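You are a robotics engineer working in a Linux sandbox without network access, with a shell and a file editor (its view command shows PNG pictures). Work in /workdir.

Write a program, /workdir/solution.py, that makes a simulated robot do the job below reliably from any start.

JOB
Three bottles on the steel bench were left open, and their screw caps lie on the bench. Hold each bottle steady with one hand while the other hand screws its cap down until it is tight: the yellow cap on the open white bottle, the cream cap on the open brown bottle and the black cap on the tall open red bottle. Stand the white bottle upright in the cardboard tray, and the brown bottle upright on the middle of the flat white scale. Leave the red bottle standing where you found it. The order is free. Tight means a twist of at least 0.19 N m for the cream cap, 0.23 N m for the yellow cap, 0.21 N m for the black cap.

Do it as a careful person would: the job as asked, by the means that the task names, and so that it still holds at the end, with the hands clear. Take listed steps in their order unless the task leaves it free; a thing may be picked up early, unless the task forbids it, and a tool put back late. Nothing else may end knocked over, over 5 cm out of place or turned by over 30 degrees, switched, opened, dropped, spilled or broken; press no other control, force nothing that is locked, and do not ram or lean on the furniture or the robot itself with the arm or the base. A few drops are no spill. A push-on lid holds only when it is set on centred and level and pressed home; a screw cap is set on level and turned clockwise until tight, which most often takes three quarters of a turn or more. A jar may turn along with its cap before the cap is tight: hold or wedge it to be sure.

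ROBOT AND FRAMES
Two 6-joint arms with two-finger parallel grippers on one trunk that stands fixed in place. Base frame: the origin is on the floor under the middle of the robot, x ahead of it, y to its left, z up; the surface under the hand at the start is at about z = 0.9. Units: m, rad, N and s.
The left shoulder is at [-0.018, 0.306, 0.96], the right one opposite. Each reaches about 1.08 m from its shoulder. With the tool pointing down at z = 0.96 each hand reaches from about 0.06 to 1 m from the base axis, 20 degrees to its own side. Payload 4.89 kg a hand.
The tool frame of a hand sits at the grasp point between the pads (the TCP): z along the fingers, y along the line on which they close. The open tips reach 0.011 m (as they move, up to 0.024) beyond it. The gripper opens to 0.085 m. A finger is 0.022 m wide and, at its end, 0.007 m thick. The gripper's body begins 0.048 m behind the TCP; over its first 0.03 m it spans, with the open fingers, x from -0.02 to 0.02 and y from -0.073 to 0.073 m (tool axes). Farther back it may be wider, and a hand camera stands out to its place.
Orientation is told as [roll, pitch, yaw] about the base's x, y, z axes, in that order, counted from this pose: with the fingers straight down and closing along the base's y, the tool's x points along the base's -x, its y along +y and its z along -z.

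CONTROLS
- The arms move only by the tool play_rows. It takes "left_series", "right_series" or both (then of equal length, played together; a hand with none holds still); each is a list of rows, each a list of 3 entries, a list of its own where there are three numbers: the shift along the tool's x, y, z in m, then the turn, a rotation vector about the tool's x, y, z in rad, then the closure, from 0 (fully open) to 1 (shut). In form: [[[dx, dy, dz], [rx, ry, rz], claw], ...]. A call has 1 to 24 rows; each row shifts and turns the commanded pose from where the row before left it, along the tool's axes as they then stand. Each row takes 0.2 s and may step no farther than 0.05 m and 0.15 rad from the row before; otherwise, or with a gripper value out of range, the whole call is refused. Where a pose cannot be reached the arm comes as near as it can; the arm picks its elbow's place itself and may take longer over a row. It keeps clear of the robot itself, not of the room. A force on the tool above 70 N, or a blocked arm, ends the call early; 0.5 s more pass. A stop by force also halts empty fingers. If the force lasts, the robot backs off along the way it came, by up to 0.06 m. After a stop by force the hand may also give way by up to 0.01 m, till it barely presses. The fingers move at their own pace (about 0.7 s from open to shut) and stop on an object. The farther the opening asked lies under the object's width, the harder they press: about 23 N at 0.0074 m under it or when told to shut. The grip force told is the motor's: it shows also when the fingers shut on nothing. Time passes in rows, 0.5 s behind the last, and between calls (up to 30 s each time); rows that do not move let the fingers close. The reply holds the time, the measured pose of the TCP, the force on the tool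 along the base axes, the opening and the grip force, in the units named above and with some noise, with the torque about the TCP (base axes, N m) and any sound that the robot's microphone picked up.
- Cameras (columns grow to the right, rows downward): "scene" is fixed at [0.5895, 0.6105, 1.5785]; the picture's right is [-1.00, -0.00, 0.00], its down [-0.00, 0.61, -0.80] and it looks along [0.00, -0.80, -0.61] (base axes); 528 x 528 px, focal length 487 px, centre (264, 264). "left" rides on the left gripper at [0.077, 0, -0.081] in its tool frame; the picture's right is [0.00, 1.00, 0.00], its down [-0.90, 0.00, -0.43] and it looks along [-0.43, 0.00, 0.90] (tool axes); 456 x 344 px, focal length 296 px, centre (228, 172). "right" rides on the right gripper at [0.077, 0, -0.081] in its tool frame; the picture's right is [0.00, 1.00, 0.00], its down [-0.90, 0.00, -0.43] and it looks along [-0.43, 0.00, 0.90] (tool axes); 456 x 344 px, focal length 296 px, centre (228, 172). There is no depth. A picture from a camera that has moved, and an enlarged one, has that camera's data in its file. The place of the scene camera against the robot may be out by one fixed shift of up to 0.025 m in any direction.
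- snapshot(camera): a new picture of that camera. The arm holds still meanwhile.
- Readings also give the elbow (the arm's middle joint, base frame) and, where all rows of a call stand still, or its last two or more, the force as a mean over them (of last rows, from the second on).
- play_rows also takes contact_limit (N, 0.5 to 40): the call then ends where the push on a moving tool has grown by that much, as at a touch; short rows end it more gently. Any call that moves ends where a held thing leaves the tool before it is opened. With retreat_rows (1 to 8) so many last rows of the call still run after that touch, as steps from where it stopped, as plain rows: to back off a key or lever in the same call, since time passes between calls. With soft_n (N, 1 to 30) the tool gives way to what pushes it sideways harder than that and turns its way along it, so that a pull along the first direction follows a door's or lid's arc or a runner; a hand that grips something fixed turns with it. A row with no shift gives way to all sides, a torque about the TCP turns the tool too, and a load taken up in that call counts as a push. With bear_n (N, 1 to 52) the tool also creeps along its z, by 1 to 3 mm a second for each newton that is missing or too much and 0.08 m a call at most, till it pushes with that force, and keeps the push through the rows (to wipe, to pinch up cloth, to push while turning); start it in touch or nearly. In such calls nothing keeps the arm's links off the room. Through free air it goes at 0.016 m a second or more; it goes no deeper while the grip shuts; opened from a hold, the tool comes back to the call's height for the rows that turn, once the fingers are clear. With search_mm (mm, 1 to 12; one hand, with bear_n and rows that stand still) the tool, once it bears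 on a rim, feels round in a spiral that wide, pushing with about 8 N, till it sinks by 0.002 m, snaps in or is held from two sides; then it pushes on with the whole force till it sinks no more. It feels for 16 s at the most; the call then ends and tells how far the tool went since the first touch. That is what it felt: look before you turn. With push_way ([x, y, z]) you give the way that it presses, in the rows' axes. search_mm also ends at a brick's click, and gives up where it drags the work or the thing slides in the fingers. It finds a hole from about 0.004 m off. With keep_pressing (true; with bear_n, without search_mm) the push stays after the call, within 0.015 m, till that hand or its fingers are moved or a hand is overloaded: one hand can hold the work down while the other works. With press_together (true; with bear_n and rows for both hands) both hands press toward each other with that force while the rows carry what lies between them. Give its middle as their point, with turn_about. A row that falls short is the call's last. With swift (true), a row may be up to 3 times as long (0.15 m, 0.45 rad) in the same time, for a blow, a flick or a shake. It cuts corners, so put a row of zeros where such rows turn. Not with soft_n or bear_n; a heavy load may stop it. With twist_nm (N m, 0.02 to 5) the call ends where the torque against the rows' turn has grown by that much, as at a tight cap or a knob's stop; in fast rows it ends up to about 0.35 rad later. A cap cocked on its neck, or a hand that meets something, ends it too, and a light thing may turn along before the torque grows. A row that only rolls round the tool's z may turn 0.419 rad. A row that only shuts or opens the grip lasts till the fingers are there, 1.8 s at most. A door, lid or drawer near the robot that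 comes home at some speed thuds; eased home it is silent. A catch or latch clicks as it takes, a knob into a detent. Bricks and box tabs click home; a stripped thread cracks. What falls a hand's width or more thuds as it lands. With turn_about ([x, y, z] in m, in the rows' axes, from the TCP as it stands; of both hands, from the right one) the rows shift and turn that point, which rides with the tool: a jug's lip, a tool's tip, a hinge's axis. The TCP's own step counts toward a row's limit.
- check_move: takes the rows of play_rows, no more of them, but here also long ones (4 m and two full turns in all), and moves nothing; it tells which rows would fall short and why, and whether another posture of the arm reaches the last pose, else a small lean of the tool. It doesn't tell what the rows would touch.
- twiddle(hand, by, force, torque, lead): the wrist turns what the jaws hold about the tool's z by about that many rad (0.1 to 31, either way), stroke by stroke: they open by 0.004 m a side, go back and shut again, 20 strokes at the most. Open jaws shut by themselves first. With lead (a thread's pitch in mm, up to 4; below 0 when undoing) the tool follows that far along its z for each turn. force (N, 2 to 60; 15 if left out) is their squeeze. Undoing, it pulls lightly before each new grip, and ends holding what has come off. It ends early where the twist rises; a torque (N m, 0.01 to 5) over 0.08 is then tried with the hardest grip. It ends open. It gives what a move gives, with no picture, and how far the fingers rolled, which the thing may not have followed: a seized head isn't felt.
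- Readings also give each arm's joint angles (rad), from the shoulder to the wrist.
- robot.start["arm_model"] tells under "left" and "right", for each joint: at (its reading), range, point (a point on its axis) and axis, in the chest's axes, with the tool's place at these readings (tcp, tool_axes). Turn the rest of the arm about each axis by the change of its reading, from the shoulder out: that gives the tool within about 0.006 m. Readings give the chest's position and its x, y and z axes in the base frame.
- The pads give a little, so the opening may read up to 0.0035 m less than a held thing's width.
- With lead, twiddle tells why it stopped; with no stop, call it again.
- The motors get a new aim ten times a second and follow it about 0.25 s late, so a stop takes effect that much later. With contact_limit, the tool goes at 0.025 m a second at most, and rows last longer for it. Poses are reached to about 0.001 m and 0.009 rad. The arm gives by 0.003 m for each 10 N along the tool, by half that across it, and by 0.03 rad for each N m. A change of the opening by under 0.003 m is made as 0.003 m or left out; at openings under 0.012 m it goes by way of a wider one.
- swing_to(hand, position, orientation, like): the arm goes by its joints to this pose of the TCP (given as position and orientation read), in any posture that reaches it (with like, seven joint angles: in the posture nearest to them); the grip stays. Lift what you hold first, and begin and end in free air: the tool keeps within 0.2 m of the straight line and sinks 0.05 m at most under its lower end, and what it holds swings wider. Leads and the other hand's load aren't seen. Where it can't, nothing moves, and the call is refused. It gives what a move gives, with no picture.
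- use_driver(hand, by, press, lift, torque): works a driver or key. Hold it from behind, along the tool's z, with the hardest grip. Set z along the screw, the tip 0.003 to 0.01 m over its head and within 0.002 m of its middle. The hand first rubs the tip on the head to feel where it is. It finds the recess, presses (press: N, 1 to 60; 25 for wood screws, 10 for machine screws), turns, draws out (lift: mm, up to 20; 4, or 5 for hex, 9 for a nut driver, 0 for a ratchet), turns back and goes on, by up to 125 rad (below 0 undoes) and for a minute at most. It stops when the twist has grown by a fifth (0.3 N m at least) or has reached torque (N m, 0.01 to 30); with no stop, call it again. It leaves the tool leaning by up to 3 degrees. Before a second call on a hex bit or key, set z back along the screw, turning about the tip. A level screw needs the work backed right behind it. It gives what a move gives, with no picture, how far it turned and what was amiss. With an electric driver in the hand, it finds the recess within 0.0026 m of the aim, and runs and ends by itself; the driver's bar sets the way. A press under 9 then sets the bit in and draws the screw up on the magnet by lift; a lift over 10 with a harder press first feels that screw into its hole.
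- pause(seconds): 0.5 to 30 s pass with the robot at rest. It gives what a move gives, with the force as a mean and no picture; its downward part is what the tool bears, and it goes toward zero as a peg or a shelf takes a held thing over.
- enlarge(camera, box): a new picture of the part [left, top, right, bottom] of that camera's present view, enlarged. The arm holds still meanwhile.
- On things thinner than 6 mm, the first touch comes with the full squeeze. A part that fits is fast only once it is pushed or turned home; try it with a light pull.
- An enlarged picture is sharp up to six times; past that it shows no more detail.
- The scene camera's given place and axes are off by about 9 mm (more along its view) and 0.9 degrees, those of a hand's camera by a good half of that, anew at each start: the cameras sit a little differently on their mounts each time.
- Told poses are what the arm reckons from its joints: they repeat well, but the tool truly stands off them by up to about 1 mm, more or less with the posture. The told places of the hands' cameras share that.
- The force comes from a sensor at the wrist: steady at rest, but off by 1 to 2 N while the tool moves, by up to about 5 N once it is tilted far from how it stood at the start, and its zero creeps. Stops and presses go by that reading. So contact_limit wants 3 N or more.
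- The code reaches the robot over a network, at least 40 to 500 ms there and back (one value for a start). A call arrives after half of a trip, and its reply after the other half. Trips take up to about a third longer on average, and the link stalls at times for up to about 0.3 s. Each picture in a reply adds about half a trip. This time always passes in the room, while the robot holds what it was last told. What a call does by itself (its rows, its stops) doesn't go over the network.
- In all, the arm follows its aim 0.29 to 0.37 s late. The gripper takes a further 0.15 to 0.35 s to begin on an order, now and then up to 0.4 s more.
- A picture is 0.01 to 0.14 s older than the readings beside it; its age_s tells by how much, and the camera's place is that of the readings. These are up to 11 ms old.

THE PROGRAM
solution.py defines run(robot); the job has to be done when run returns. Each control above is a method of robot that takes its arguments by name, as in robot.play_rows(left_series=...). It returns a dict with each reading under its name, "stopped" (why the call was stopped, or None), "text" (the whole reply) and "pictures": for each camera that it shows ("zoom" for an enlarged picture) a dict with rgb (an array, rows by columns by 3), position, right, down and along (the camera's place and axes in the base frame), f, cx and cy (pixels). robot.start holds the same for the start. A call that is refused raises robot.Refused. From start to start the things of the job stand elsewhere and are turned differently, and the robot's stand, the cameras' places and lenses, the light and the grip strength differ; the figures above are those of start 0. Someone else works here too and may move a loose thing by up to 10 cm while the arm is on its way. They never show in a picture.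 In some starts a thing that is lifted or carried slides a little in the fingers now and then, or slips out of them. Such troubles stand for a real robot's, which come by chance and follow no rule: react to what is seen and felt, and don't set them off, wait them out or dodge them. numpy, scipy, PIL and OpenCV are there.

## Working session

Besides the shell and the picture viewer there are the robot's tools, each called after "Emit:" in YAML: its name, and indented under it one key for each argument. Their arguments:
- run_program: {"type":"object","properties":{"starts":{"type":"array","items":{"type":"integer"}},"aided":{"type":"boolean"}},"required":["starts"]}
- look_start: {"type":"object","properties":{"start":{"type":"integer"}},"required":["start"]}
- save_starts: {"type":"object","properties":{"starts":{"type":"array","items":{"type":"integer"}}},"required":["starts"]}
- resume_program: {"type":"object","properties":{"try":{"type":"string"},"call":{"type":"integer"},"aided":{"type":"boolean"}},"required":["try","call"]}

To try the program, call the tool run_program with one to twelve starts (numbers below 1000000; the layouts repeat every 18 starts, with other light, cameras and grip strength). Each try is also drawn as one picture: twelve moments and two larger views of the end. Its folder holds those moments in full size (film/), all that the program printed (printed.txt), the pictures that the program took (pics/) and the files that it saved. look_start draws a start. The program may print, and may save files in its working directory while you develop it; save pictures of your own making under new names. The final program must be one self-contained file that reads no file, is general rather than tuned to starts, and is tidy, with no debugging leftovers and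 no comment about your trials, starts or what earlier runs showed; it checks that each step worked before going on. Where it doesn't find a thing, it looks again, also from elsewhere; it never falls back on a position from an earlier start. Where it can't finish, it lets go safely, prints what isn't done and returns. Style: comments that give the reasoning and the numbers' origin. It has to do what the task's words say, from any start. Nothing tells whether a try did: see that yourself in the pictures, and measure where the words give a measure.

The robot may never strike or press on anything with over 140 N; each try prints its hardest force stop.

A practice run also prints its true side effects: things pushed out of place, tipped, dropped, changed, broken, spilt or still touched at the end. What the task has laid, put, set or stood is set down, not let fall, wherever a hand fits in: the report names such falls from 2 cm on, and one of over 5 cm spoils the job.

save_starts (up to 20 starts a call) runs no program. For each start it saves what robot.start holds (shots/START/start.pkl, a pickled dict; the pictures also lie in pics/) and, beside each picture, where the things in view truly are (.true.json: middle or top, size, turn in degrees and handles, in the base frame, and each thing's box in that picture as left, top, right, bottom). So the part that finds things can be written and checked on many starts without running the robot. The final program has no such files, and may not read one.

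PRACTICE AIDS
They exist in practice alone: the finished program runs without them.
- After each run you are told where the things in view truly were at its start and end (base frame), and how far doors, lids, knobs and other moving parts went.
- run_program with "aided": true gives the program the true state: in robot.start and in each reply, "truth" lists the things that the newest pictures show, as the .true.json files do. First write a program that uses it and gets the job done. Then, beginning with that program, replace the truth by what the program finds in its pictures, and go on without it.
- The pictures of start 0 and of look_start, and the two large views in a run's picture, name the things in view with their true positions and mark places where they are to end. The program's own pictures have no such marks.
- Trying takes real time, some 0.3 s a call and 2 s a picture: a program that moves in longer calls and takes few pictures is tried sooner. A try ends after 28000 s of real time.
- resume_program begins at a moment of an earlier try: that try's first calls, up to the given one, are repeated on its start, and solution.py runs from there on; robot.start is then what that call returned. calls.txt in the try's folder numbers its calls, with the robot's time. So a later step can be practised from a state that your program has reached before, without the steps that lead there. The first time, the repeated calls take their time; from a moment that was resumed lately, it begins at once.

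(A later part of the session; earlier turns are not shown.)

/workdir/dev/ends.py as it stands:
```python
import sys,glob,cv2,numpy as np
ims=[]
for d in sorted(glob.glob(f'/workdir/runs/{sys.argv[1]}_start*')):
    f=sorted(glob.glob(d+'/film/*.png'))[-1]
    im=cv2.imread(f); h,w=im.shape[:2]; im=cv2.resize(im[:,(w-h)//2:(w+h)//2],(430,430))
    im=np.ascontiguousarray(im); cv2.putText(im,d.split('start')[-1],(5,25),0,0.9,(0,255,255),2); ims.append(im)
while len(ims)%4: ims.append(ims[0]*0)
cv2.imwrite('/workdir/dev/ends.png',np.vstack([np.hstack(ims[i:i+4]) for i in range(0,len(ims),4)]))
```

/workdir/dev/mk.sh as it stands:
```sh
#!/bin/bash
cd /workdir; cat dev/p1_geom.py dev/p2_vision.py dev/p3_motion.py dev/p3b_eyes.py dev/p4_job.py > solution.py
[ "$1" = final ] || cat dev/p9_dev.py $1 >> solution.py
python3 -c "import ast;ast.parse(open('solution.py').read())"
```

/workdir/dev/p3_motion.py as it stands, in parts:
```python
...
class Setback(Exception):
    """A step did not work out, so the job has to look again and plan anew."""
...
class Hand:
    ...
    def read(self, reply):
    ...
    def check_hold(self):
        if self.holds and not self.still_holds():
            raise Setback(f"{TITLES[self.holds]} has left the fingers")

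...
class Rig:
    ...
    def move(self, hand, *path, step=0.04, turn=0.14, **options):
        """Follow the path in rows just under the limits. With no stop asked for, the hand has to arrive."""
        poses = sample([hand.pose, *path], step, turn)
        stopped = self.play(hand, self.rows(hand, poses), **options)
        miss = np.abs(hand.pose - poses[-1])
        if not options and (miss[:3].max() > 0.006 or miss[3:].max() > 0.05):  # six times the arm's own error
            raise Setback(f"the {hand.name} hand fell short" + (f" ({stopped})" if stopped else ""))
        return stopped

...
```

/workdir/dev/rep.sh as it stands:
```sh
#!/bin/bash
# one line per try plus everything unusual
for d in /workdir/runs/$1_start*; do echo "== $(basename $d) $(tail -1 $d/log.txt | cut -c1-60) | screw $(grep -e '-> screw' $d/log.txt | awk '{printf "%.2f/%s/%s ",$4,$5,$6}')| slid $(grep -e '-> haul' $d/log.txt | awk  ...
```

Emit:
run_program:
  starts: [166,167,168,169,170,171,172,173,174,175,176,177]

```text
start 166: the program ran to its end; ended at 397 s after 203 calls; force stops 0; side effects: none; picture: runs/026_start166/film.png
truly, at the start (base frame, m): fabric whitener bottle middle [0.719, 0.145, 0.998], turned -110.0 degrees; pine disinfectant bottle middle [0.712, -0.037, 0.992], turned -77.0 degrees; red floor cleaner bottle middle [0.723, -0.257, 1.033], turned 15.0 degrees; display tray top [0.943, 0.11, 0.904], turned -154.0 degrees; kitchen scale pan top [0.928, -0.161, 0.918], turned -90.0 degrees; black cap middle [0.53, -0.28, 0.914], turned -90.0 degrees; yellow cap middle [0.55, 0.14, 0.911], turned -90.0 degrees; cream cap middle [0.55, -0.08, 0.909], turned -90.0 degrees
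truly, at the end (base frame, m): fabric whitener bottle middle [0.943, 0.111, 1.002], turned -89.0 degrees; pine disinfectant bottle middle [0.925, -0.163, 1.01], turned -77.0 degrees; red floor cleaner bottle middle [0.723, -0.257, 1.033], turned 15.0 degrees; display tray top [0.943, 0.11, 0.904], turned -154.0 degrees; kitchen scale pan top [0.928, -0.161, 0.918], turned -90.0 degrees; black cap middle [0.723, -0.257, 1.156], turned -5.0 degrees
truly, parts that move: kitchen scale tare button slides from 0 (shut) to 2 (open) mm: -0 at the start, -0 to -0 on the way, -0 at the end

start 167: the program ran to its end; ended at 478 s after 226 calls; force stops 0; side effects: none; picture: runs/026_start167/film.png
truly, at the start (base frame, m): fabric whitener bottle middle [0.643, 0.059, 0.998], turned 115.0 degrees; pine disinfectant bottle middle [0.569, -0.08, 0.992], turned -90.0 degrees; red floor cleaner bottle middle [0.569, -0.28, 1.033], turned 0.0 degrees; display tray top [0.86, 0.103, 0.904], turned 147.0 degrees; kitchen scale pan top [0.807, -0.21, 0.918], turned -90.0 degrees; black cap middle [0.48, -0.28, 0.914], turned -90.0 degrees; yellow cap middle [0.5, 0.14, 0.911], turned -90.0 degrees; cream cap middle [0.5, -0.08, 0.909], turned -90.0 degrees
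truly, at the end (base frame, m): fabric whitener bottle middle [0.865, 0.105, 1.002], turned 154.0 degrees; pine disinfectant bottle middle [0.806, -0.203, 1.01], turned -90.0 degrees; red floor cleaner bottle middle [0.569, -0.28, 1.033], turned 0.0 degrees; display tray top [0.86, 0.103, 0.904], turned 147.0 degrees; kitchen scale pan top [0.807, -0.21, 0.918], turned -90.0 degrees; black cap middle [0.569, -0.28, 1.156], turned -8.0 degrees
truly, parts that move: kitchen scale tare button slides from 0 (shut) to 2 (open) mm: -0 at the start, -0 to -0 on the way, -0 at the end

start 168: the program ran to its end; ended at 879 s after 369 calls; force stops 0; side effects: none; picture: runs/026_start168/film.png
truly, at the start (base frame, m): fabric whitener bottle middle [0.638, 0.301, 0.998], turned -85.0 degrees; pine disinfectant bottle middle [0.638, 0.055, 0.992], turned -71.0 degrees; red floor cleaner bottle middle [0.625, -0.212, 1.033], turned 101.0 degrees; display tray top [0.836, 0.174, 0.904], turned -2.0 degrees; kitchen scale pan top [0.825, -0.11, 0.918], turned -90.0 degrees; black cap middle [0.48, -0.18, 0.914], turned -90.0 degrees; cream cap middle [0.5, 0.02, 0.909], turned -90.0 degrees; yellow cap middle [0.5, 0.24, 0.911], turned -90.0 degrees
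truly, at the end (base frame, m): fabric whitener bottle middle [0.836, 0.175, 1.002], turned -82.0 degrees; pine disinfectant bottle middle [0.829, -0.108, 1.01], turned -116.0 degrees; red floor cleaner bottle middle [0.626, -0.212, 1.033], turned 101.0 degrees; kitchen scale pan top [0.825, -0.11, 0.918], turned -90.0 degrees; black cap middle [0.626, -0.212, 1.156], turned -7.0 degrees
truly, parts that move: kitchen scale tare button slides from 0 (shut) to 2 (open) mm: -0 at the start, -0 to -0 on the way, -0 at the end; top bench drawer slides from 0 (shut) to 400 (open) mm: 0 at the start, 0 to 0 on the way, 0 at the end
Looking again, since the yellow cap has left the fingers.
Looking again, since the left hand fell short (stopped in row 5 (left hand): the held thing left the tool; the commanded pose is now the measured one).
Looking again, since the yellow cap did not go over the neck.

start 169: the program ran to its end; ended at 472 s after 208 calls; force stops 0; side effects: none; picture: runs/026_start169/film.png
truly, at the start (base frame, m): fabric whitener bottle middle [0.695, 0.066, 0.998], turned 98.0 degrees; pine disinfectant bottle middle [0.692, -0.064, 0.992], turned -64.0 degrees; red floor cleaner bottle middle [0.644, -0.329, 1.033], turned -2.0 degrees; display tray top [0.902, 0.117, 0.904], turned 59.0 degrees; kitchen scale pan top [0.878, -0.176, 0.918], turned -90.0 degrees; yellow cap middle [0.5, 0.14, 0.911], turned -90.0 degrees; black cap middle [0.48, -0.28, 0.914], turned -90.0 degrees; cream cap middle [0.5, -0.08, 0.909], turned -90.0 degrees
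truly, at the end (base frame, m): fabric whitener bottle middle [0.899, 0.116, 1.002], turned 145.0 degrees; pine disinfectant bottle middle [0.88, -0.177, 1.01], turned -65.0 degrees; red floor cleaner bottle middle [0.644, -0.329, 1.033], turned -2.0 degrees; kitchen scale pan top [0.878, -0.176, 0.918], turned -90.0 degrees; black cap middle [0.644, -0.329, 1.156], turned -10.0 degrees
truly, parts that move: kitchen scale tare button slides from 0 (shut) to 2 (open) mm: -0 at the start, -0 to -0 on the way, -0 at the end; price checker switch turns from 8 (shut) to -8 (open) degrees: -8 at the start, -8 to -8 on the way, -8 at the end; printer power switch turns from 8 (shut) to -8 (open) degrees: 8 at the start, 8 to 8 on the way, 8 at the end

start 170: the program ran to its end; ended at 407 s after 205 calls; force stops 0; side effects: none; picture: runs/026_start170/film.png
truly, at the start (base frame, m): fabric whitener bottle middle [0.631, 0.061, 0.998], turned 51.0 degrees; pine disinfectant bottle middle [0.645, -0.1, 0.992], turned 156.0 degrees; red floor cleaner bottle middle [0.705, -0.289, 1.033], turned 116.0 degrees; display tray top [0.91, 0.051, 0.904], turned -140.0 degrees; kitchen scale pan top [0.912, -0.26, 0.918], turned -90.0 degrees; black cap middle [0.48, -0.33, 0.914], turned -90.0 degrees; yellow cap middle [0.5, 0.09, 0.911], turned -90.0 degrees; cream cap middle [0.5, -0.13, 0.909], turned -90.0 degrees
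truly, at the end (base frame, m): fabric whitener bottle middle [0.914, 0.049, 1.002], turned 96.0 degrees; pine disinfectant bottle middle [0.913, -0.265, 1.01], turned 161.0 degrees; red floor cleaner bottle middle [0.705, -0.29, 1.033], turned 116.0 degrees; display tray top [0.91, 0.051, 0.904], turned -140.0 degrees; black cap middle [0.705, -0.29, 1.156], turned -11.0 degrees
truly, parts that move: kitchen scale tare button slides from 0 (shut) to 2 (open) mm: -0 at the start, -0 to -0 on the way, -0 at the end

start 171: the program ran to its end; ended at 417 s after 217 calls; force stops 0; side effects: none; picture: runs/026_start171/film.png
truly, at the start (base frame, m): fabric whitener bottle middle [0.64, 0.334, 0.998], turned 150.0 degrees; pine disinfectant bottle middle [0.658, 0.12, 0.992], turned 38.0 degrees; red floor cleaner bottle middle [0.586, -0.18, 1.033], turned 0.0 degrees; display tray top [0.886, 0.159, 0.904], turned -109.0 degrees; kitchen scale pan top [0.824, -0.11, 0.918], turned -90.0 degrees; black cap middle [0.48, -0.18, 0.914], turned -90.0 degrees; cream cap middle [0.5, 0.02, 0.909], turned -90.0 degrees
truly, at the end (base frame, m): fabric whitener bottle middle [0.886, 0.16, 1.002], turned 128.0 degrees; pine disinfectant bottle middle [0.82, -0.114, 1.01], turned 36.0 degrees; red floor cleaner bottle middle [0.586, -0.181, 1.033], turned 0.0 degrees; display tray top [0.886, 0.159, 0.904], turned -109.0 degrees; kitchen scale pan top [0.824, -0.11, 0.918], turned -90.0 degrees; black cap middle [0.586, -0.181, 1.156], turned -34.0 degrees
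truly, parts that move: kitchen scale tare button slides from 0 (shut) to 2 (open) mm: -0 at the start, -0 to -0 on the way, -0 at the end; price checker switch turns from 8 (shut) to -8 (open) degrees: -8 at the start, -8 to -8 on the way, -8 at the end

start 172: the program ran to its end; ended at 498 s after 227 calls; force stops 0; side effects: none; picture: runs/026_start172/film.png
truly, at the start (base frame, m): fabric whitener bottle middle [0.692, 0.173, 0.998], turned 162.0 degrees; pine disinfectant bottle middle [0.622, 0.02, 0.992], turned -90.0 degrees; red floor cleaner bottle middle [0.622, -0.18, 1.033], turned 0.0 degrees; display tray top [0.94, 0.18, 0.904], turned -43.0 degrees; kitchen scale pan top [0.86, -0.11, 0.918], turned -90.0 degrees; yellow cap middle [0.55, 0.24, 0.911], turned -90.0 degrees; black cap middle [0.53, -0.18, 0.914], turned -90.0 degrees; cream cap middle [0.55, 0.02, 0.909], turned -90.0 degrees
truly, at the end (base frame, m): fabric whitener bottle middle [0.939, 0.18, 1.002], turned 177.0 degrees; pine disinfectant bottle middle [0.864, -0.111, 1.01], turned -91.0 degrees; red floor cleaner bottle middle [0.622, -0.181, 1.033], turned 0.0 degrees; kitchen scale pan top [0.86, -0.11, 0.918], turned -90.0 degrees; black cap middle [0.622, -0.181, 1.156], turned -10.0 degrees
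truly, parts that move: kitchen scale tare button slides from 0 (shut) to 2 (open) mm: -0 at the start, -0 to -0 on the way, -0 at the end; price checker switch turns from 8 (shut) to -8 (open) degrees: -8 at the start, -8 to -8 on the way, -8 at the end

start 173: the program ran to its end; ended at 391 s after 206 calls; force stops 0; side effects: none; picture: runs/026_start173/film.png
truly, at the start (base frame, m): fabric whitener bottle middle [0.74, 0.17, 0.998], turned -90.0 degrees; pine disinfectant bottle middle [0.74, -0.03, 0.992], turned -90.0 degrees; red floor cleaner bottle middle [0.74, -0.23, 1.033], turned 0.0 degrees; display tray top [0.96, 0.1, 0.904], turned 0.0 degrees; kitchen scale pan top [0.978, -0.16, 0.918], turned -90.0 degrees
truly, at the end (base frame, m): fabric whitener bottle middle [0.962, 0.096, 1.002], turned -82.0 degrees; pine disinfectant bottle middle [0.976, -0.17, 1.01], turned -93.0 degrees; red floor cleaner bottle middle [0.74, -0.23, 1.033], turned 0.0 degrees; display tray top [0.96, 0.1, 0.904], turned 0.0 degrees; kitchen scale pan top [0.978, -0.16, 0.918], turned -90.0 degrees; black cap middle [0.74, -0.23, 1.156], turned -3.0 degrees
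truly, parts that move: kitchen scale tare button slides from 0 (shut) to 2 (open) mm: -0 at the start, -0 to -0 on the way, -0 at the end; price checker switch turns from 8 (shut) to -8 (open) degrees: -8 at the start, -8 to -8 on the way, -8 at the end

start 174: the program ran to its end; ended at 434 s after 213 calls; force stops 0; side effects: none; picture: runs/026_start174/film.png
truly, at the start (base frame, m): fabric whitener bottle middle [0.697, 0.158, 0.998], turned -54.0 degrees; pine disinfectant bottle middle [0.678, -0.15, 0.992], turned 50.0 degrees; red floor cleaner bottle middle [0.677, -0.358, 1.033], turned -71.0 degrees; display tray top [0.953, 0.033, 0.904], turned 163.0 degrees; kitchen scale pan top [0.985, -0.26, 0.918], turned -90.0 degrees; black cap middle [0.53, -0.33, 0.914], turned -90.0 degrees; cream cap middle [0.55, -0.13, 0.909], turned -90.0 degrees
truly, at the end (base frame, m): fabric whitener bottle middle [0.949, 0.03, 1.002], turned -60.0 degrees; pine disinfectant bottle middle [0.987, -0.257, 1.01], turned 52.0 degrees; red floor cleaner bottle middle [0.677, -0.358, 1.033], turned -71.0 degrees; kitchen scale pan top [0.985, -0.26, 0.918], turned -90.0 degrees; black cap middle [0.677, -0.358, 1.156], turned -21.0 degrees
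truly, parts that move: kitchen scale tare button slides from 0 (shut) to 2 (open) mm: -0 at the start, -0 to -0 on the way, -0 at the end; price checker switch turns from 8 (shut) to -8 (open) degrees: -8 at the start, -8 to -8 on the way, -8 at the end

start 175: the program ran to its end; ended at 504 s after 238 calls; force stops 0; side effects: none; picture: runs/026_start175/film.png
truly, at the start (base frame, m): fabric whitener bottle middle [0.727, 0.099, 0.998], turned 64.0 degrees; pine disinfectant bottle middle [0.674, -0.03, 0.992], turned -90.0 degrees; red floor cleaner bottle middle [0.674, -0.23, 1.033], turned 0.0 degrees; display tray top [0.943, 0.198, 0.904], turned 42.0 degrees; kitchen scale pan top [0.912, -0.16, 0.918], turned -90.0 degrees
truly, at the end (base frame, m): fabric whitener bottle middle [0.941, 0.202, 1.002], turned 124.0 degrees; pine disinfectant bottle middle [0.907, -0.162, 1.01], turned -91.0 degrees; red floor cleaner bottle middle [0.674, -0.23, 1.033], turned 0.0 degrees; display tray top [0.943, 0.198, 0.904], turned 42.0 degrees; kitchen scale pan top [0.912, -0.16, 0.918], turned -90.0 degrees; black cap middle [0.674, -0.23, 1.156], turned -27.0 degrees
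truly, parts that move: kitchen scale tare button slides from 0 (shut) to 2 (open) mm: -0 at the start, -0 to -0 on the way, -0 at the end; price checker switch turns from 8 (shut) to -8 (open) degrees: -8 at the start, -8 to -8 on the way, -8 at the end

start 176: the program ran to its end; ended at 431 s after 227 calls; force stops 0; side effects: none; picture: runs/026_start176/film.png
truly, at the start (base frame, m): fabric whitener bottle middle [0.739, 0.049, 0.998], turned -46.0 degrees; pine disinfectant bottle middle [0.735, -0.184, 0.992], turned -41.0 degrees; red floor cleaner bottle middle [0.692, -0.28, 1.033], turned 0.0 degrees; display tray top [0.972, 0.069, 0.904], turned 119.0 degrees; kitchen scale pan top [0.93, -0.21, 0.918], turned -90.0 degrees; black cap middle [0.58, -0.28, 0.914], turned -90.0 degrees
truly, at the end (base frame, m): fabric whitener bottle middle [0.972, 0.069, 1.002], turned -36.0 degrees; pine disinfectant bottle middle [0.927, -0.212, 1.01], turned -7.0 degrees; red floor cleaner bottle middle [0.693, -0.28, 1.033], turned 0.0 degrees; kitchen scale pan top [0.93, -0.21, 0.918], turned -90.0 degrees; black cap middle [0.693, -0.28, 1.156], turned -25.0 degrees
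truly, parts that move: kitchen scale tare button slides from 0 (shut) to 2 (open) mm: -0 at the start, -0 to -0 on the way, -0 at the end

start 177: the program ran to its end; ended at 453 s after 216 calls; force stops 0; side effects: none; picture: runs/026_start177/film.png
truly, at the start (base frame, m): fabric whitener bottle middle [0.68, -0.012, 0.998], turned -76.0 degrees; pine disinfectant bottle middle [0.691, -0.127, 0.992], turned 142.0 degrees; red floor cleaner bottle middle [0.643, -0.33, 1.033], turned 0.0 degrees; display tray top [0.958, -0.023, 0.904], turned -53.0 degrees; kitchen scale pan top [0.881, -0.26, 0.918], turned -90.0 degrees; yellow cap middle [0.55, 0.09, 0.911], turned -90.0 degrees; cream cap middle [0.55, -0.13, 0.909], turned -90.0 degrees
truly, at the end (base frame, m): fabric whitener bottle middle [0.952, -0.018, 1.002], turned -19.0 degrees; pine disinfectant bottle middle [0.875, -0.258, 1.01], turned 141.0 degrees; red floor cleaner bottle middle [0.643, -0.33, 1.033], turned 0.0 degrees; display tray top [0.958, -0.023, 0.904], turned -53.0 degrees; black cap middle [0.643, -0.33, 1.156], turned -38.0 degrees
truly, parts that move: kitchen scale tare button slides from 0 (shut) to 2 (open) mm: -0 at the start, -0 to -0 on the way, -0 at the end; price checker switch turns from 8 (shut) to -8 (open) degrees: -8 at the start, -8 to -8 on the way, -8 at the end
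```

```bash
cd /workdir; dev/mk.sh final; dev/rep.sh 026
```

```text
== 026_start166  396.7 END cpu 54.966 calls 203 views 32 | screw 7.65/0.31/0.007 7.69/0.28/0.007 7.63/0.28/0.002 | slid -0.889 -0.308 | search 0
== 026_start167  477.8 END cpu 63.443 calls 226 views 33 | screw 7.66/0.32/0.006 7.78/0.27/0.01 7.64/0.29/0.001 | slid -0.189 -0.119 0.392 0.277 | search 1
== 026_start168  878.8 END cpu 319.912 calls 369 views 53 | screw 7.61/0.26/0.002 7.74/0.33/0.009 7.75/0.34/0.007 | slid -0.12 -0.108 -0.481 -0.6 -1.853 -0.508 | search 1
  57.9 ODD 24 left {}  3 (left hand): the held thing left the tool; the commanded pose is now the  [498.1, 239.6, 978.1, 0.07, -0.004] w 0.019 F [0.1, 0.1, -0.1] M 0.01 
  57.9 SETBACK in cap_bottle the yellow cap has left the fingers
  57.9 SETBACK in finish the yellow cap has left the fingers
 142.6 ODD 56 left {}  5 (left hand): the held thing left the tool; the commanded pose is now the  [497.9, 20.4, 1133.5, 0.012, 0.004] w 0.0 F [0.4, 0.5, -0.2] M 0.0 {'heard': 'thud'}
 142.6 SETBACK in hold the left hand fell short (stopped in row 5 (left hand): the held thing left the tool; the commanded pose is now the measured one)
 142.6 SETBACK in cap_bottle the left hand fell short (stopped in row 5 (left hand): the held thing left the tool; the commanded pose is now the measured one)
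 142.6 SETBACK in finish the left hand fell short (stopped in row 5 (left hand): the held thing left the tool; the commanded pose is now the measured one)
 385.8 SETBACK in seat the yellow cap did not go over the neck
 385.8 SETBACK in cap_bottle the yellow cap did not go over the neck
 385.8 SETBACK in finish the yellow cap did not go over the neck
== 026_start169  471.6 END cpu 64.491 calls 208 views 32 | screw 7.66/0.29/0.007 7.64/0.26/0.01 7.61/0.25/0.001 | slid -0.808 -0.489 | search 3
== 026_start170  406.9 END cpu 62.581 calls 205 views 32 | screw 7.76/0.36/0.008 7.68/0.3/0.009 7.63/0.26/0.001 | slid -0.908 0.01 | search 3
== 026_start171  417.3 END cpu 63.316 calls 217 views 33 | screw 7.69/0.34/0.007 7.71/0.3/0.01 7.71/0.32/0.009 | slid -1.108 0.592 0.402 | search 1
== 026_start172  498.2 END cpu 65.828 calls 227 views 34 | screw 7.70/0.34/0.006 7.69/0.28/0.01 7.70/0.32/0.0 | slid -0.408 -0.421 0.492 0.178 | search 1
== 026_start173  390.9 END cpu 62.498 calls 206 views 32 | screw 7.66/0.32/0.007 7.64/0.27/0.009 7.74/0.35/0.001 | slid -0.508 -0.39 | search 1
== 026_start174  433.4 END cpu 56.656 calls 213 views 33 | screw 7.63/0.28/0.009 7.73/0.26/0.011 7.70/0.34/0.002 | slid -1.308 -0.39 | search 3
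== 026_start175  503.4 END cpu 70.489 calls 238 views 36 | screw 7.68/0.34/0.008 7.71/0.3/0.01 7.64/0.3/0.001 | slid -0.008 0.19 0.092 -0.698 | search 2
== 026_start176  430.5 END cpu 64.561 calls 227 views 33 | screw 7.76/0.34/0.013 7.74/0.29/0.006 7.62/0.27/0.001 | slid 1.392 0.111 -0.195 | search 1
== 026_start177  453.2 END cpu 62.054 calls 216 views 31 | screw 7.73/0.37/0.008 7.71/0.28/0.01 7.69/0.32/0.015 | slid -0.308 0.311 -0.204 | search 2
```

```bash
cd /workdir; grep -v "  play\|  look" runs/026_start168/log.txt | cut -c1-230 | sed -n 1,110p
```

```text
   6.1 survey #6
   6.1   -> survey v4 {'white': ([0.637, 0.301, 0.0, 0.0, 0.0], ''), 'brown': ([0.635, 0.055, 0.0, 0.0, 0.0], ''), 'red': ([0.627, -0.215, -1.444, 0.0, 0.0], ''), 'tray': ([0.835, 0.173, -0.031, 0.0, 0.0], ''), 'scale': ([0.826, -
   6.1 finish #6 white
   6.1 cap_bottle #6 white
  28.2 calibrate #8 left white
  39.5   -> calibrate [0.808, 5.587, 1.188, -0.406, -2.662, 0.0]
  39.5 pick_cap #14 left yellow
  57.9 ODD 24 left {}  3 (left hand): the held thing left the tool; the commanded pose is now the  [498.1, 239.6, 978.1, 0.07, -0.004] w 0.019 F [0.1, 0.1, -0.1] M 0.01 
  57.9 SETBACK in cap_bottle the yellow cap has left the fingers
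  57.9 SETBACK in finish the yellow cap has left the fingers
  57.9 recover #24 white
  66.5 survey #30
  97.8   -> survey v11 {'white': ([0.637, 0.302, 0.0, 0.0, 0.0], ''), 'brown': ([0.64, 0.048, -0.0, 0.0, 0.0], ''), 'red': ([0.624, -0.217, -1.348, 0.0, 0.0], ''), 'tray': ([0.835, 0.175, -0.031, 0.0, 0.0], ''), 'scale': ([0.826, 
  97.8 finish #42 brown
  97.8 cap_bottle #42 brown
 119.0 calibrate #44 left brown
 119.0   -> calibrate [0.808, 5.587, 1.188, -0.406, -2.662, 0.0]
 119.0 pick_cap #44 left cream
 139.4 hold #53 left brown
 142.6 ODD 56 left {}  5 (left hand): the held thing left the tool; the commanded pose is now the  [497.9, 20.4, 1133.5, 0.012, 0.004] w 0.0 F [0.4, 0.5, -0.2] M 0.0 {'heard': 'thud'}
 142.6 SETBACK in hold the left hand fell short (stopped in row 5 (left hand): the held thing left the tool; the commanded pose is now the measured one)
 142.6 SETBACK in cap_bottle the left hand fell short (stopped in row 5 (left hand): the held thing left the tool; the commanded pose is now the measured one)
 142.6 SETBACK in finish the left hand fell short (stopped in row 5 (left hand): the held thing left the tool; the commanded pose is now the measured one)
 142.6 recover #56 brown
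 152.2 survey #62
 159.6   -> survey v14 {'white': ([0.637, 0.301, 0.0, 0.0, 0.0], ''), 'brown': ([0.64, 0.048, -0.0, 0.0, 0.0], ''), 'red': ([0.625, -0.216, -1.331, 0.0, 0.0], ''), 'tray': ([0.835, 0.175, -0.031, 0.0, 0.0], ''), 'scale': ([0.826, 
 159.6 finish #68 red
 159.6 cap_bottle #68 red
 183.8 calibrate #70 right red
 197.0   -> calibrate [-3.972, -0.728, 4.132, 6.565, -11.05, 0.0]
 197.0 pick_cap #76 right black
 220.0 hold #84 right red
 240.7 seat #93 right red 2.927
 254.5 screw #97 right red 2.927 -2.673
 287.4   -> screw 7.613 0.26 0.002
 293.2 watch #114 red
 295.8 finish #117 white
 295.8 cap_bottle #117 white
 305.3 calibrate #119 left white
 305.3   -> calibrate [0.808, 5.587, 1.188, -0.406, -2.662, 0.0]
 305.3 pick_cap #119 left yellow
 334.6 hold #129 left white
 353.1 seat #138 left white 2.825
 385.8 SETBACK in seat the yellow cap did not go over the neck
 385.8 SETBACK in cap_bottle the yellow cap did not go over the neck
 385.8 SETBACK in finish the yellow cap did not go over the neck
 385.8 recover #146 white
 404.8 survey #155
 413.3   -> survey v27 {'white': ([0.636, 0.302, 0.0, 0.0, 0.0], ''), 'brown': ([0.641, 0.054, 0.0, 0.0, 0.0], ''), 'red': ([0.626, -0.212, -1.383, 0.0, 0.0], ''), 'tray': ([0.841, 0.175, -0.022, 0.0, 0.0], ''), 'scale': ([0.823, 
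 446.9 put_cap #163 left
 453.8   -> haul slid -0.12
 456.5 finish #168 brown
 456.5 cap_bottle #168 brown
 456.5 calibrate #168 left brown
 456.5   -> calibrate [0.808, 5.587, 1.188, -0.406, -2.662, 0.0]
 456.5 pick_cap #168 left cream
 479.4 hold #178 left brown
 510.6 seat #187 left brown 2.432
 523.0 screw #192 left brown 2.432 -3.168
 555.9   -> screw 7.739 0.33 0.009
 561.7 watch #211 scale
 567.5 carry #214 brown
 567.5 approach #214 brown
 581.3   -> approach left [0.11, 0.004, 0.96, 0.067] [[0.634, 0.056, 1.012, -0.367, 0.96], [0.634, 0.056, 1.057, -0.367, 0.96], [0.642, 0.041, 1.075, -0.423, 0.96], [0.672, -0.019, 1.075, -0.643, 0.96], [0.825, -0.108, 1.075, -0.4
 583.2 watch #221 brown
 586.1 approach #224 brown
 592.0   -> approach left [0.11, 0.004, 0.96, 0.067] [[0.633, 0.055, 1.012, 0.332, 0.96], [0.633, 0.055, 1.057, 0.332, 0.96], [0.643, 0.04, 1.075, 0.286, 0.96], [0.679, -0.021, 1.075, 0.098, 0.96], [0.825, -0.108, 1.075, -0.459, 0
 596.0 haul #229 left
 601.5   tilt v35 0.0
 606.1   -> haul slid -0.108
 609.2 watch #235 scale brown
 613.3 finish #238 red
 613.3 watch #238 red
 618.1 finish #241 white
 618.1 cap_bottle #241 white
 623.8 calibrate #243 left white
 623.8   -> calibrate [0.808, 5.587, 1.188, -0.406, -2.662, 0.0]
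 623.8 pick_cap #243 left yellow
 623.8 plan_turn #243 yellow
 623.8   -> plan_turn left [0.016, 0.018, -0.785, 0.03] [0.523, 0.192, 0.929, -0.876, -0.785] [0.539, 0.239] -1.571
 651.8   -> haul slid -0.481
 654.6 plan_turn #256 yellow
 654.6   -> plan_turn left [0.016, 0.018, 1.571, 0.03] [0.544, 0.239, 0.934, -0.096, 0.0] [0.499, 0.199] 1.571
 684.2   -> haul slid -0.6
 687.3 plan_turn #270 yellow
 687.3   -> plan_turn left [0.016, 0.018, 0.785, 0.03] [0.517, 0.196, 0.928, -0.19, -0.785] [0.539, 0.239] 0.0
 720.0   -> haul slid -1.853
 745.7 hold #295 left white
 761.2 seat #304 left white 2.826
 774.2 screw #310 left white 2.826 -2.774
 807.6   -> screw 7.752 0.34 0.007
 813.8 watch #329 tray
 816.1 carry #332 white
 816.1 approach #332 white
 828.4   -> approach left [0.136, 0.004, 0.96, 0.067] [[0.634, 0.302, 1.038, 0.204, 0.96], [0.634, 0.302, 1.083, 0.204, 0.96], [0.676, 0.167, 1.083, 0.084, 0.96], [0.696, 0.168, 1.138, 0.099, 0.96], [0.833, 0.174, 1.138, 0.208, 0.
 832.9 haul #340 left
 839.0   tilt v47 0.0
 847.4   -> haul slid -0.508
 850.2 watch #347 tray white
 853.6 finish #350 brown
 853.6 watch #350 scale brown
 858.7 finish #353 red
 858.7 watch #353 red
 862.9 finish #356 white
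 862.9 watch #356 tray white
 865.4 finish #359 brown
 865.4 watch #359 scale brown
 868.7 finish #362 red
 868.7 watch #362 red
 878.8 END cpu 319.912 calls 369 views 53
```

View /workdir/runs/026_start168/film.png

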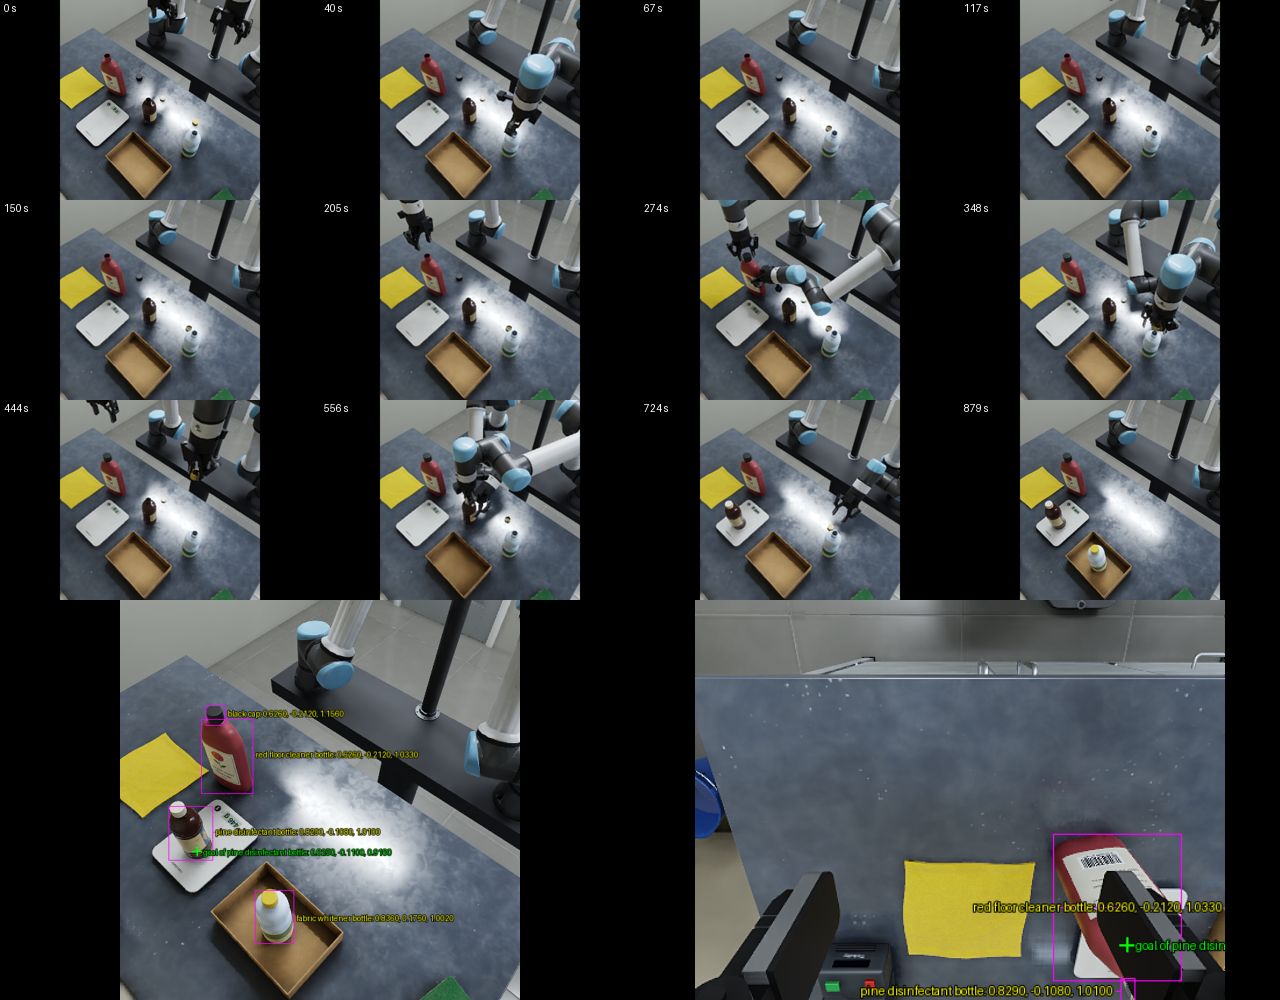

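```bash
cd /workdir; python3 - <<'E'
p='dev/p3_motion.py'
s=open(p).read()
old='''# six times the arm's own error
            raise Setback('''
new='''# six times the arm's own error
            hand.check_hold()
            raise Setback('''
assert s.count(old)==1
open(p,'w').write(s.replace(old,new))
E
dev/mk.sh final; cp solution.py dev/old/final_v2.py; md5sum solution.py; grep -n -i -E "trial|start [0-9]|\bruns?\b|debug|earlier run|open\(|pickle|truth" solution.py; python3 dev/ends.py 026
```

```text
faa5df783f2d799edc5996e94c2a1d09  solution.py
10:Two kinds of arrays run through the program, both in the base frame, in m and rad:
296:# match runs up to 1 for an outline that has a clean edge all round, and seen is the share of the
414:            run = np.append(0, np.cumsum(np.linalg.norm(sides, axis=1)))
415:            marks = np.arange(spacing / 2, run[-1], spacing)
416:            spots = np.column_stack([np.interp(marks, run, part[corners, k]) for k in range(3)])
423:            normals.append(np.arctan2(-sides[:, 0], sides[:, 1])[np.searchsorted(run, marks) - 1][outer])
427:        """For each shift of the points, the sum of the edges under them that run along the outline."""
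454:            runs = np.roll(rim, 1, 1) - np.roll(rim, -1, 1)
455:            normals = 2 * np.arctan2(-runs[..., 0], runs[..., 1])
526:        runs = np.diff(self.project(lines), axis=1)[:, 0]
527:        normals = np.tile(np.arctan2(-runs[:, 0], runs[:, 1]), 8)
600:        # that a straight leg between two poses never runs through that joint's stop.
1425:            runs, count = ndimage.label(room > least)
1427:                free = yaws[runs == 1 + np.bincount(runs)[1:].argmax()]
1495:            raise Setback(f"{TITLES[BOTTLES[name].cap]} did not run down the thread")
1642:def run(robot):
```

View /workdir/dev/ends.png

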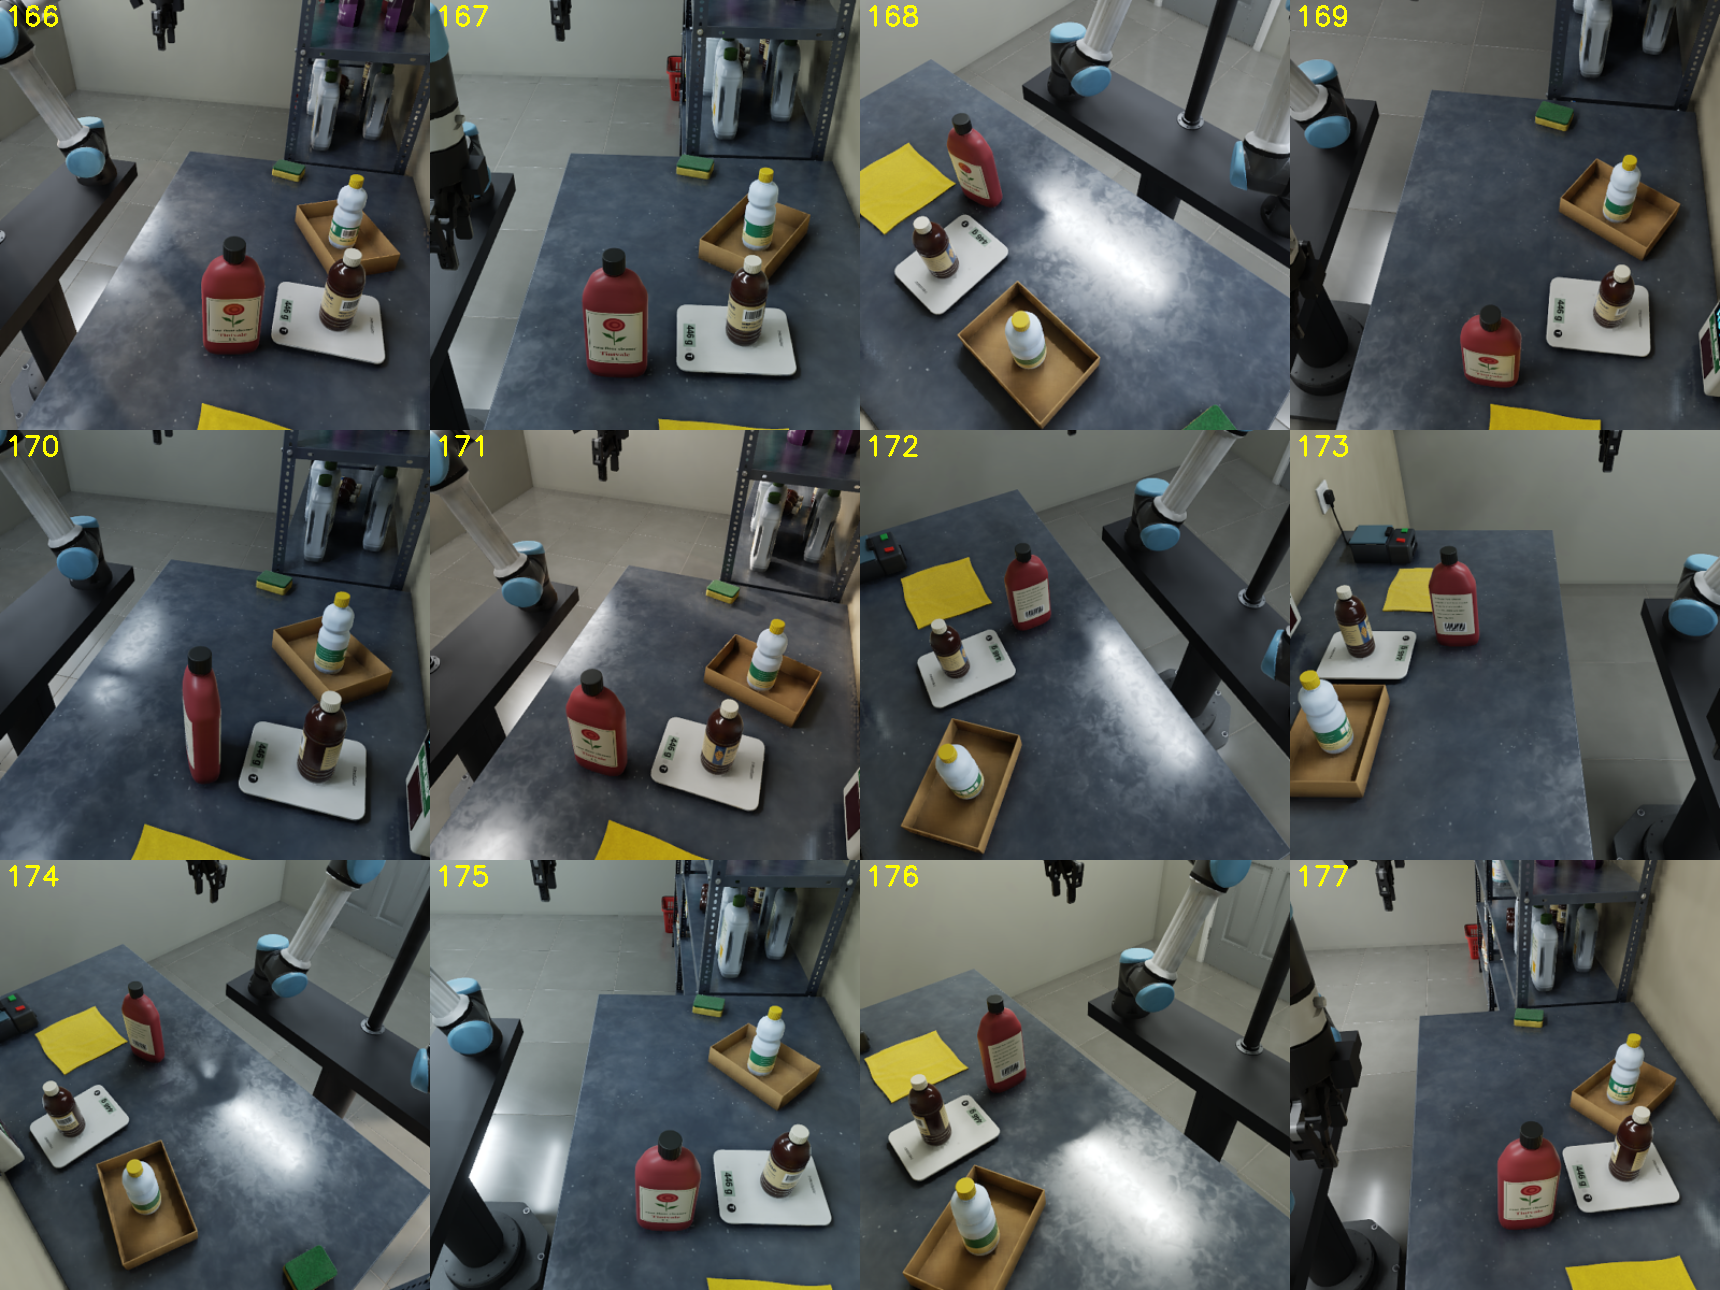

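```bash
cd /workdir; dev/mk.sh
```

```text
(no output)
```

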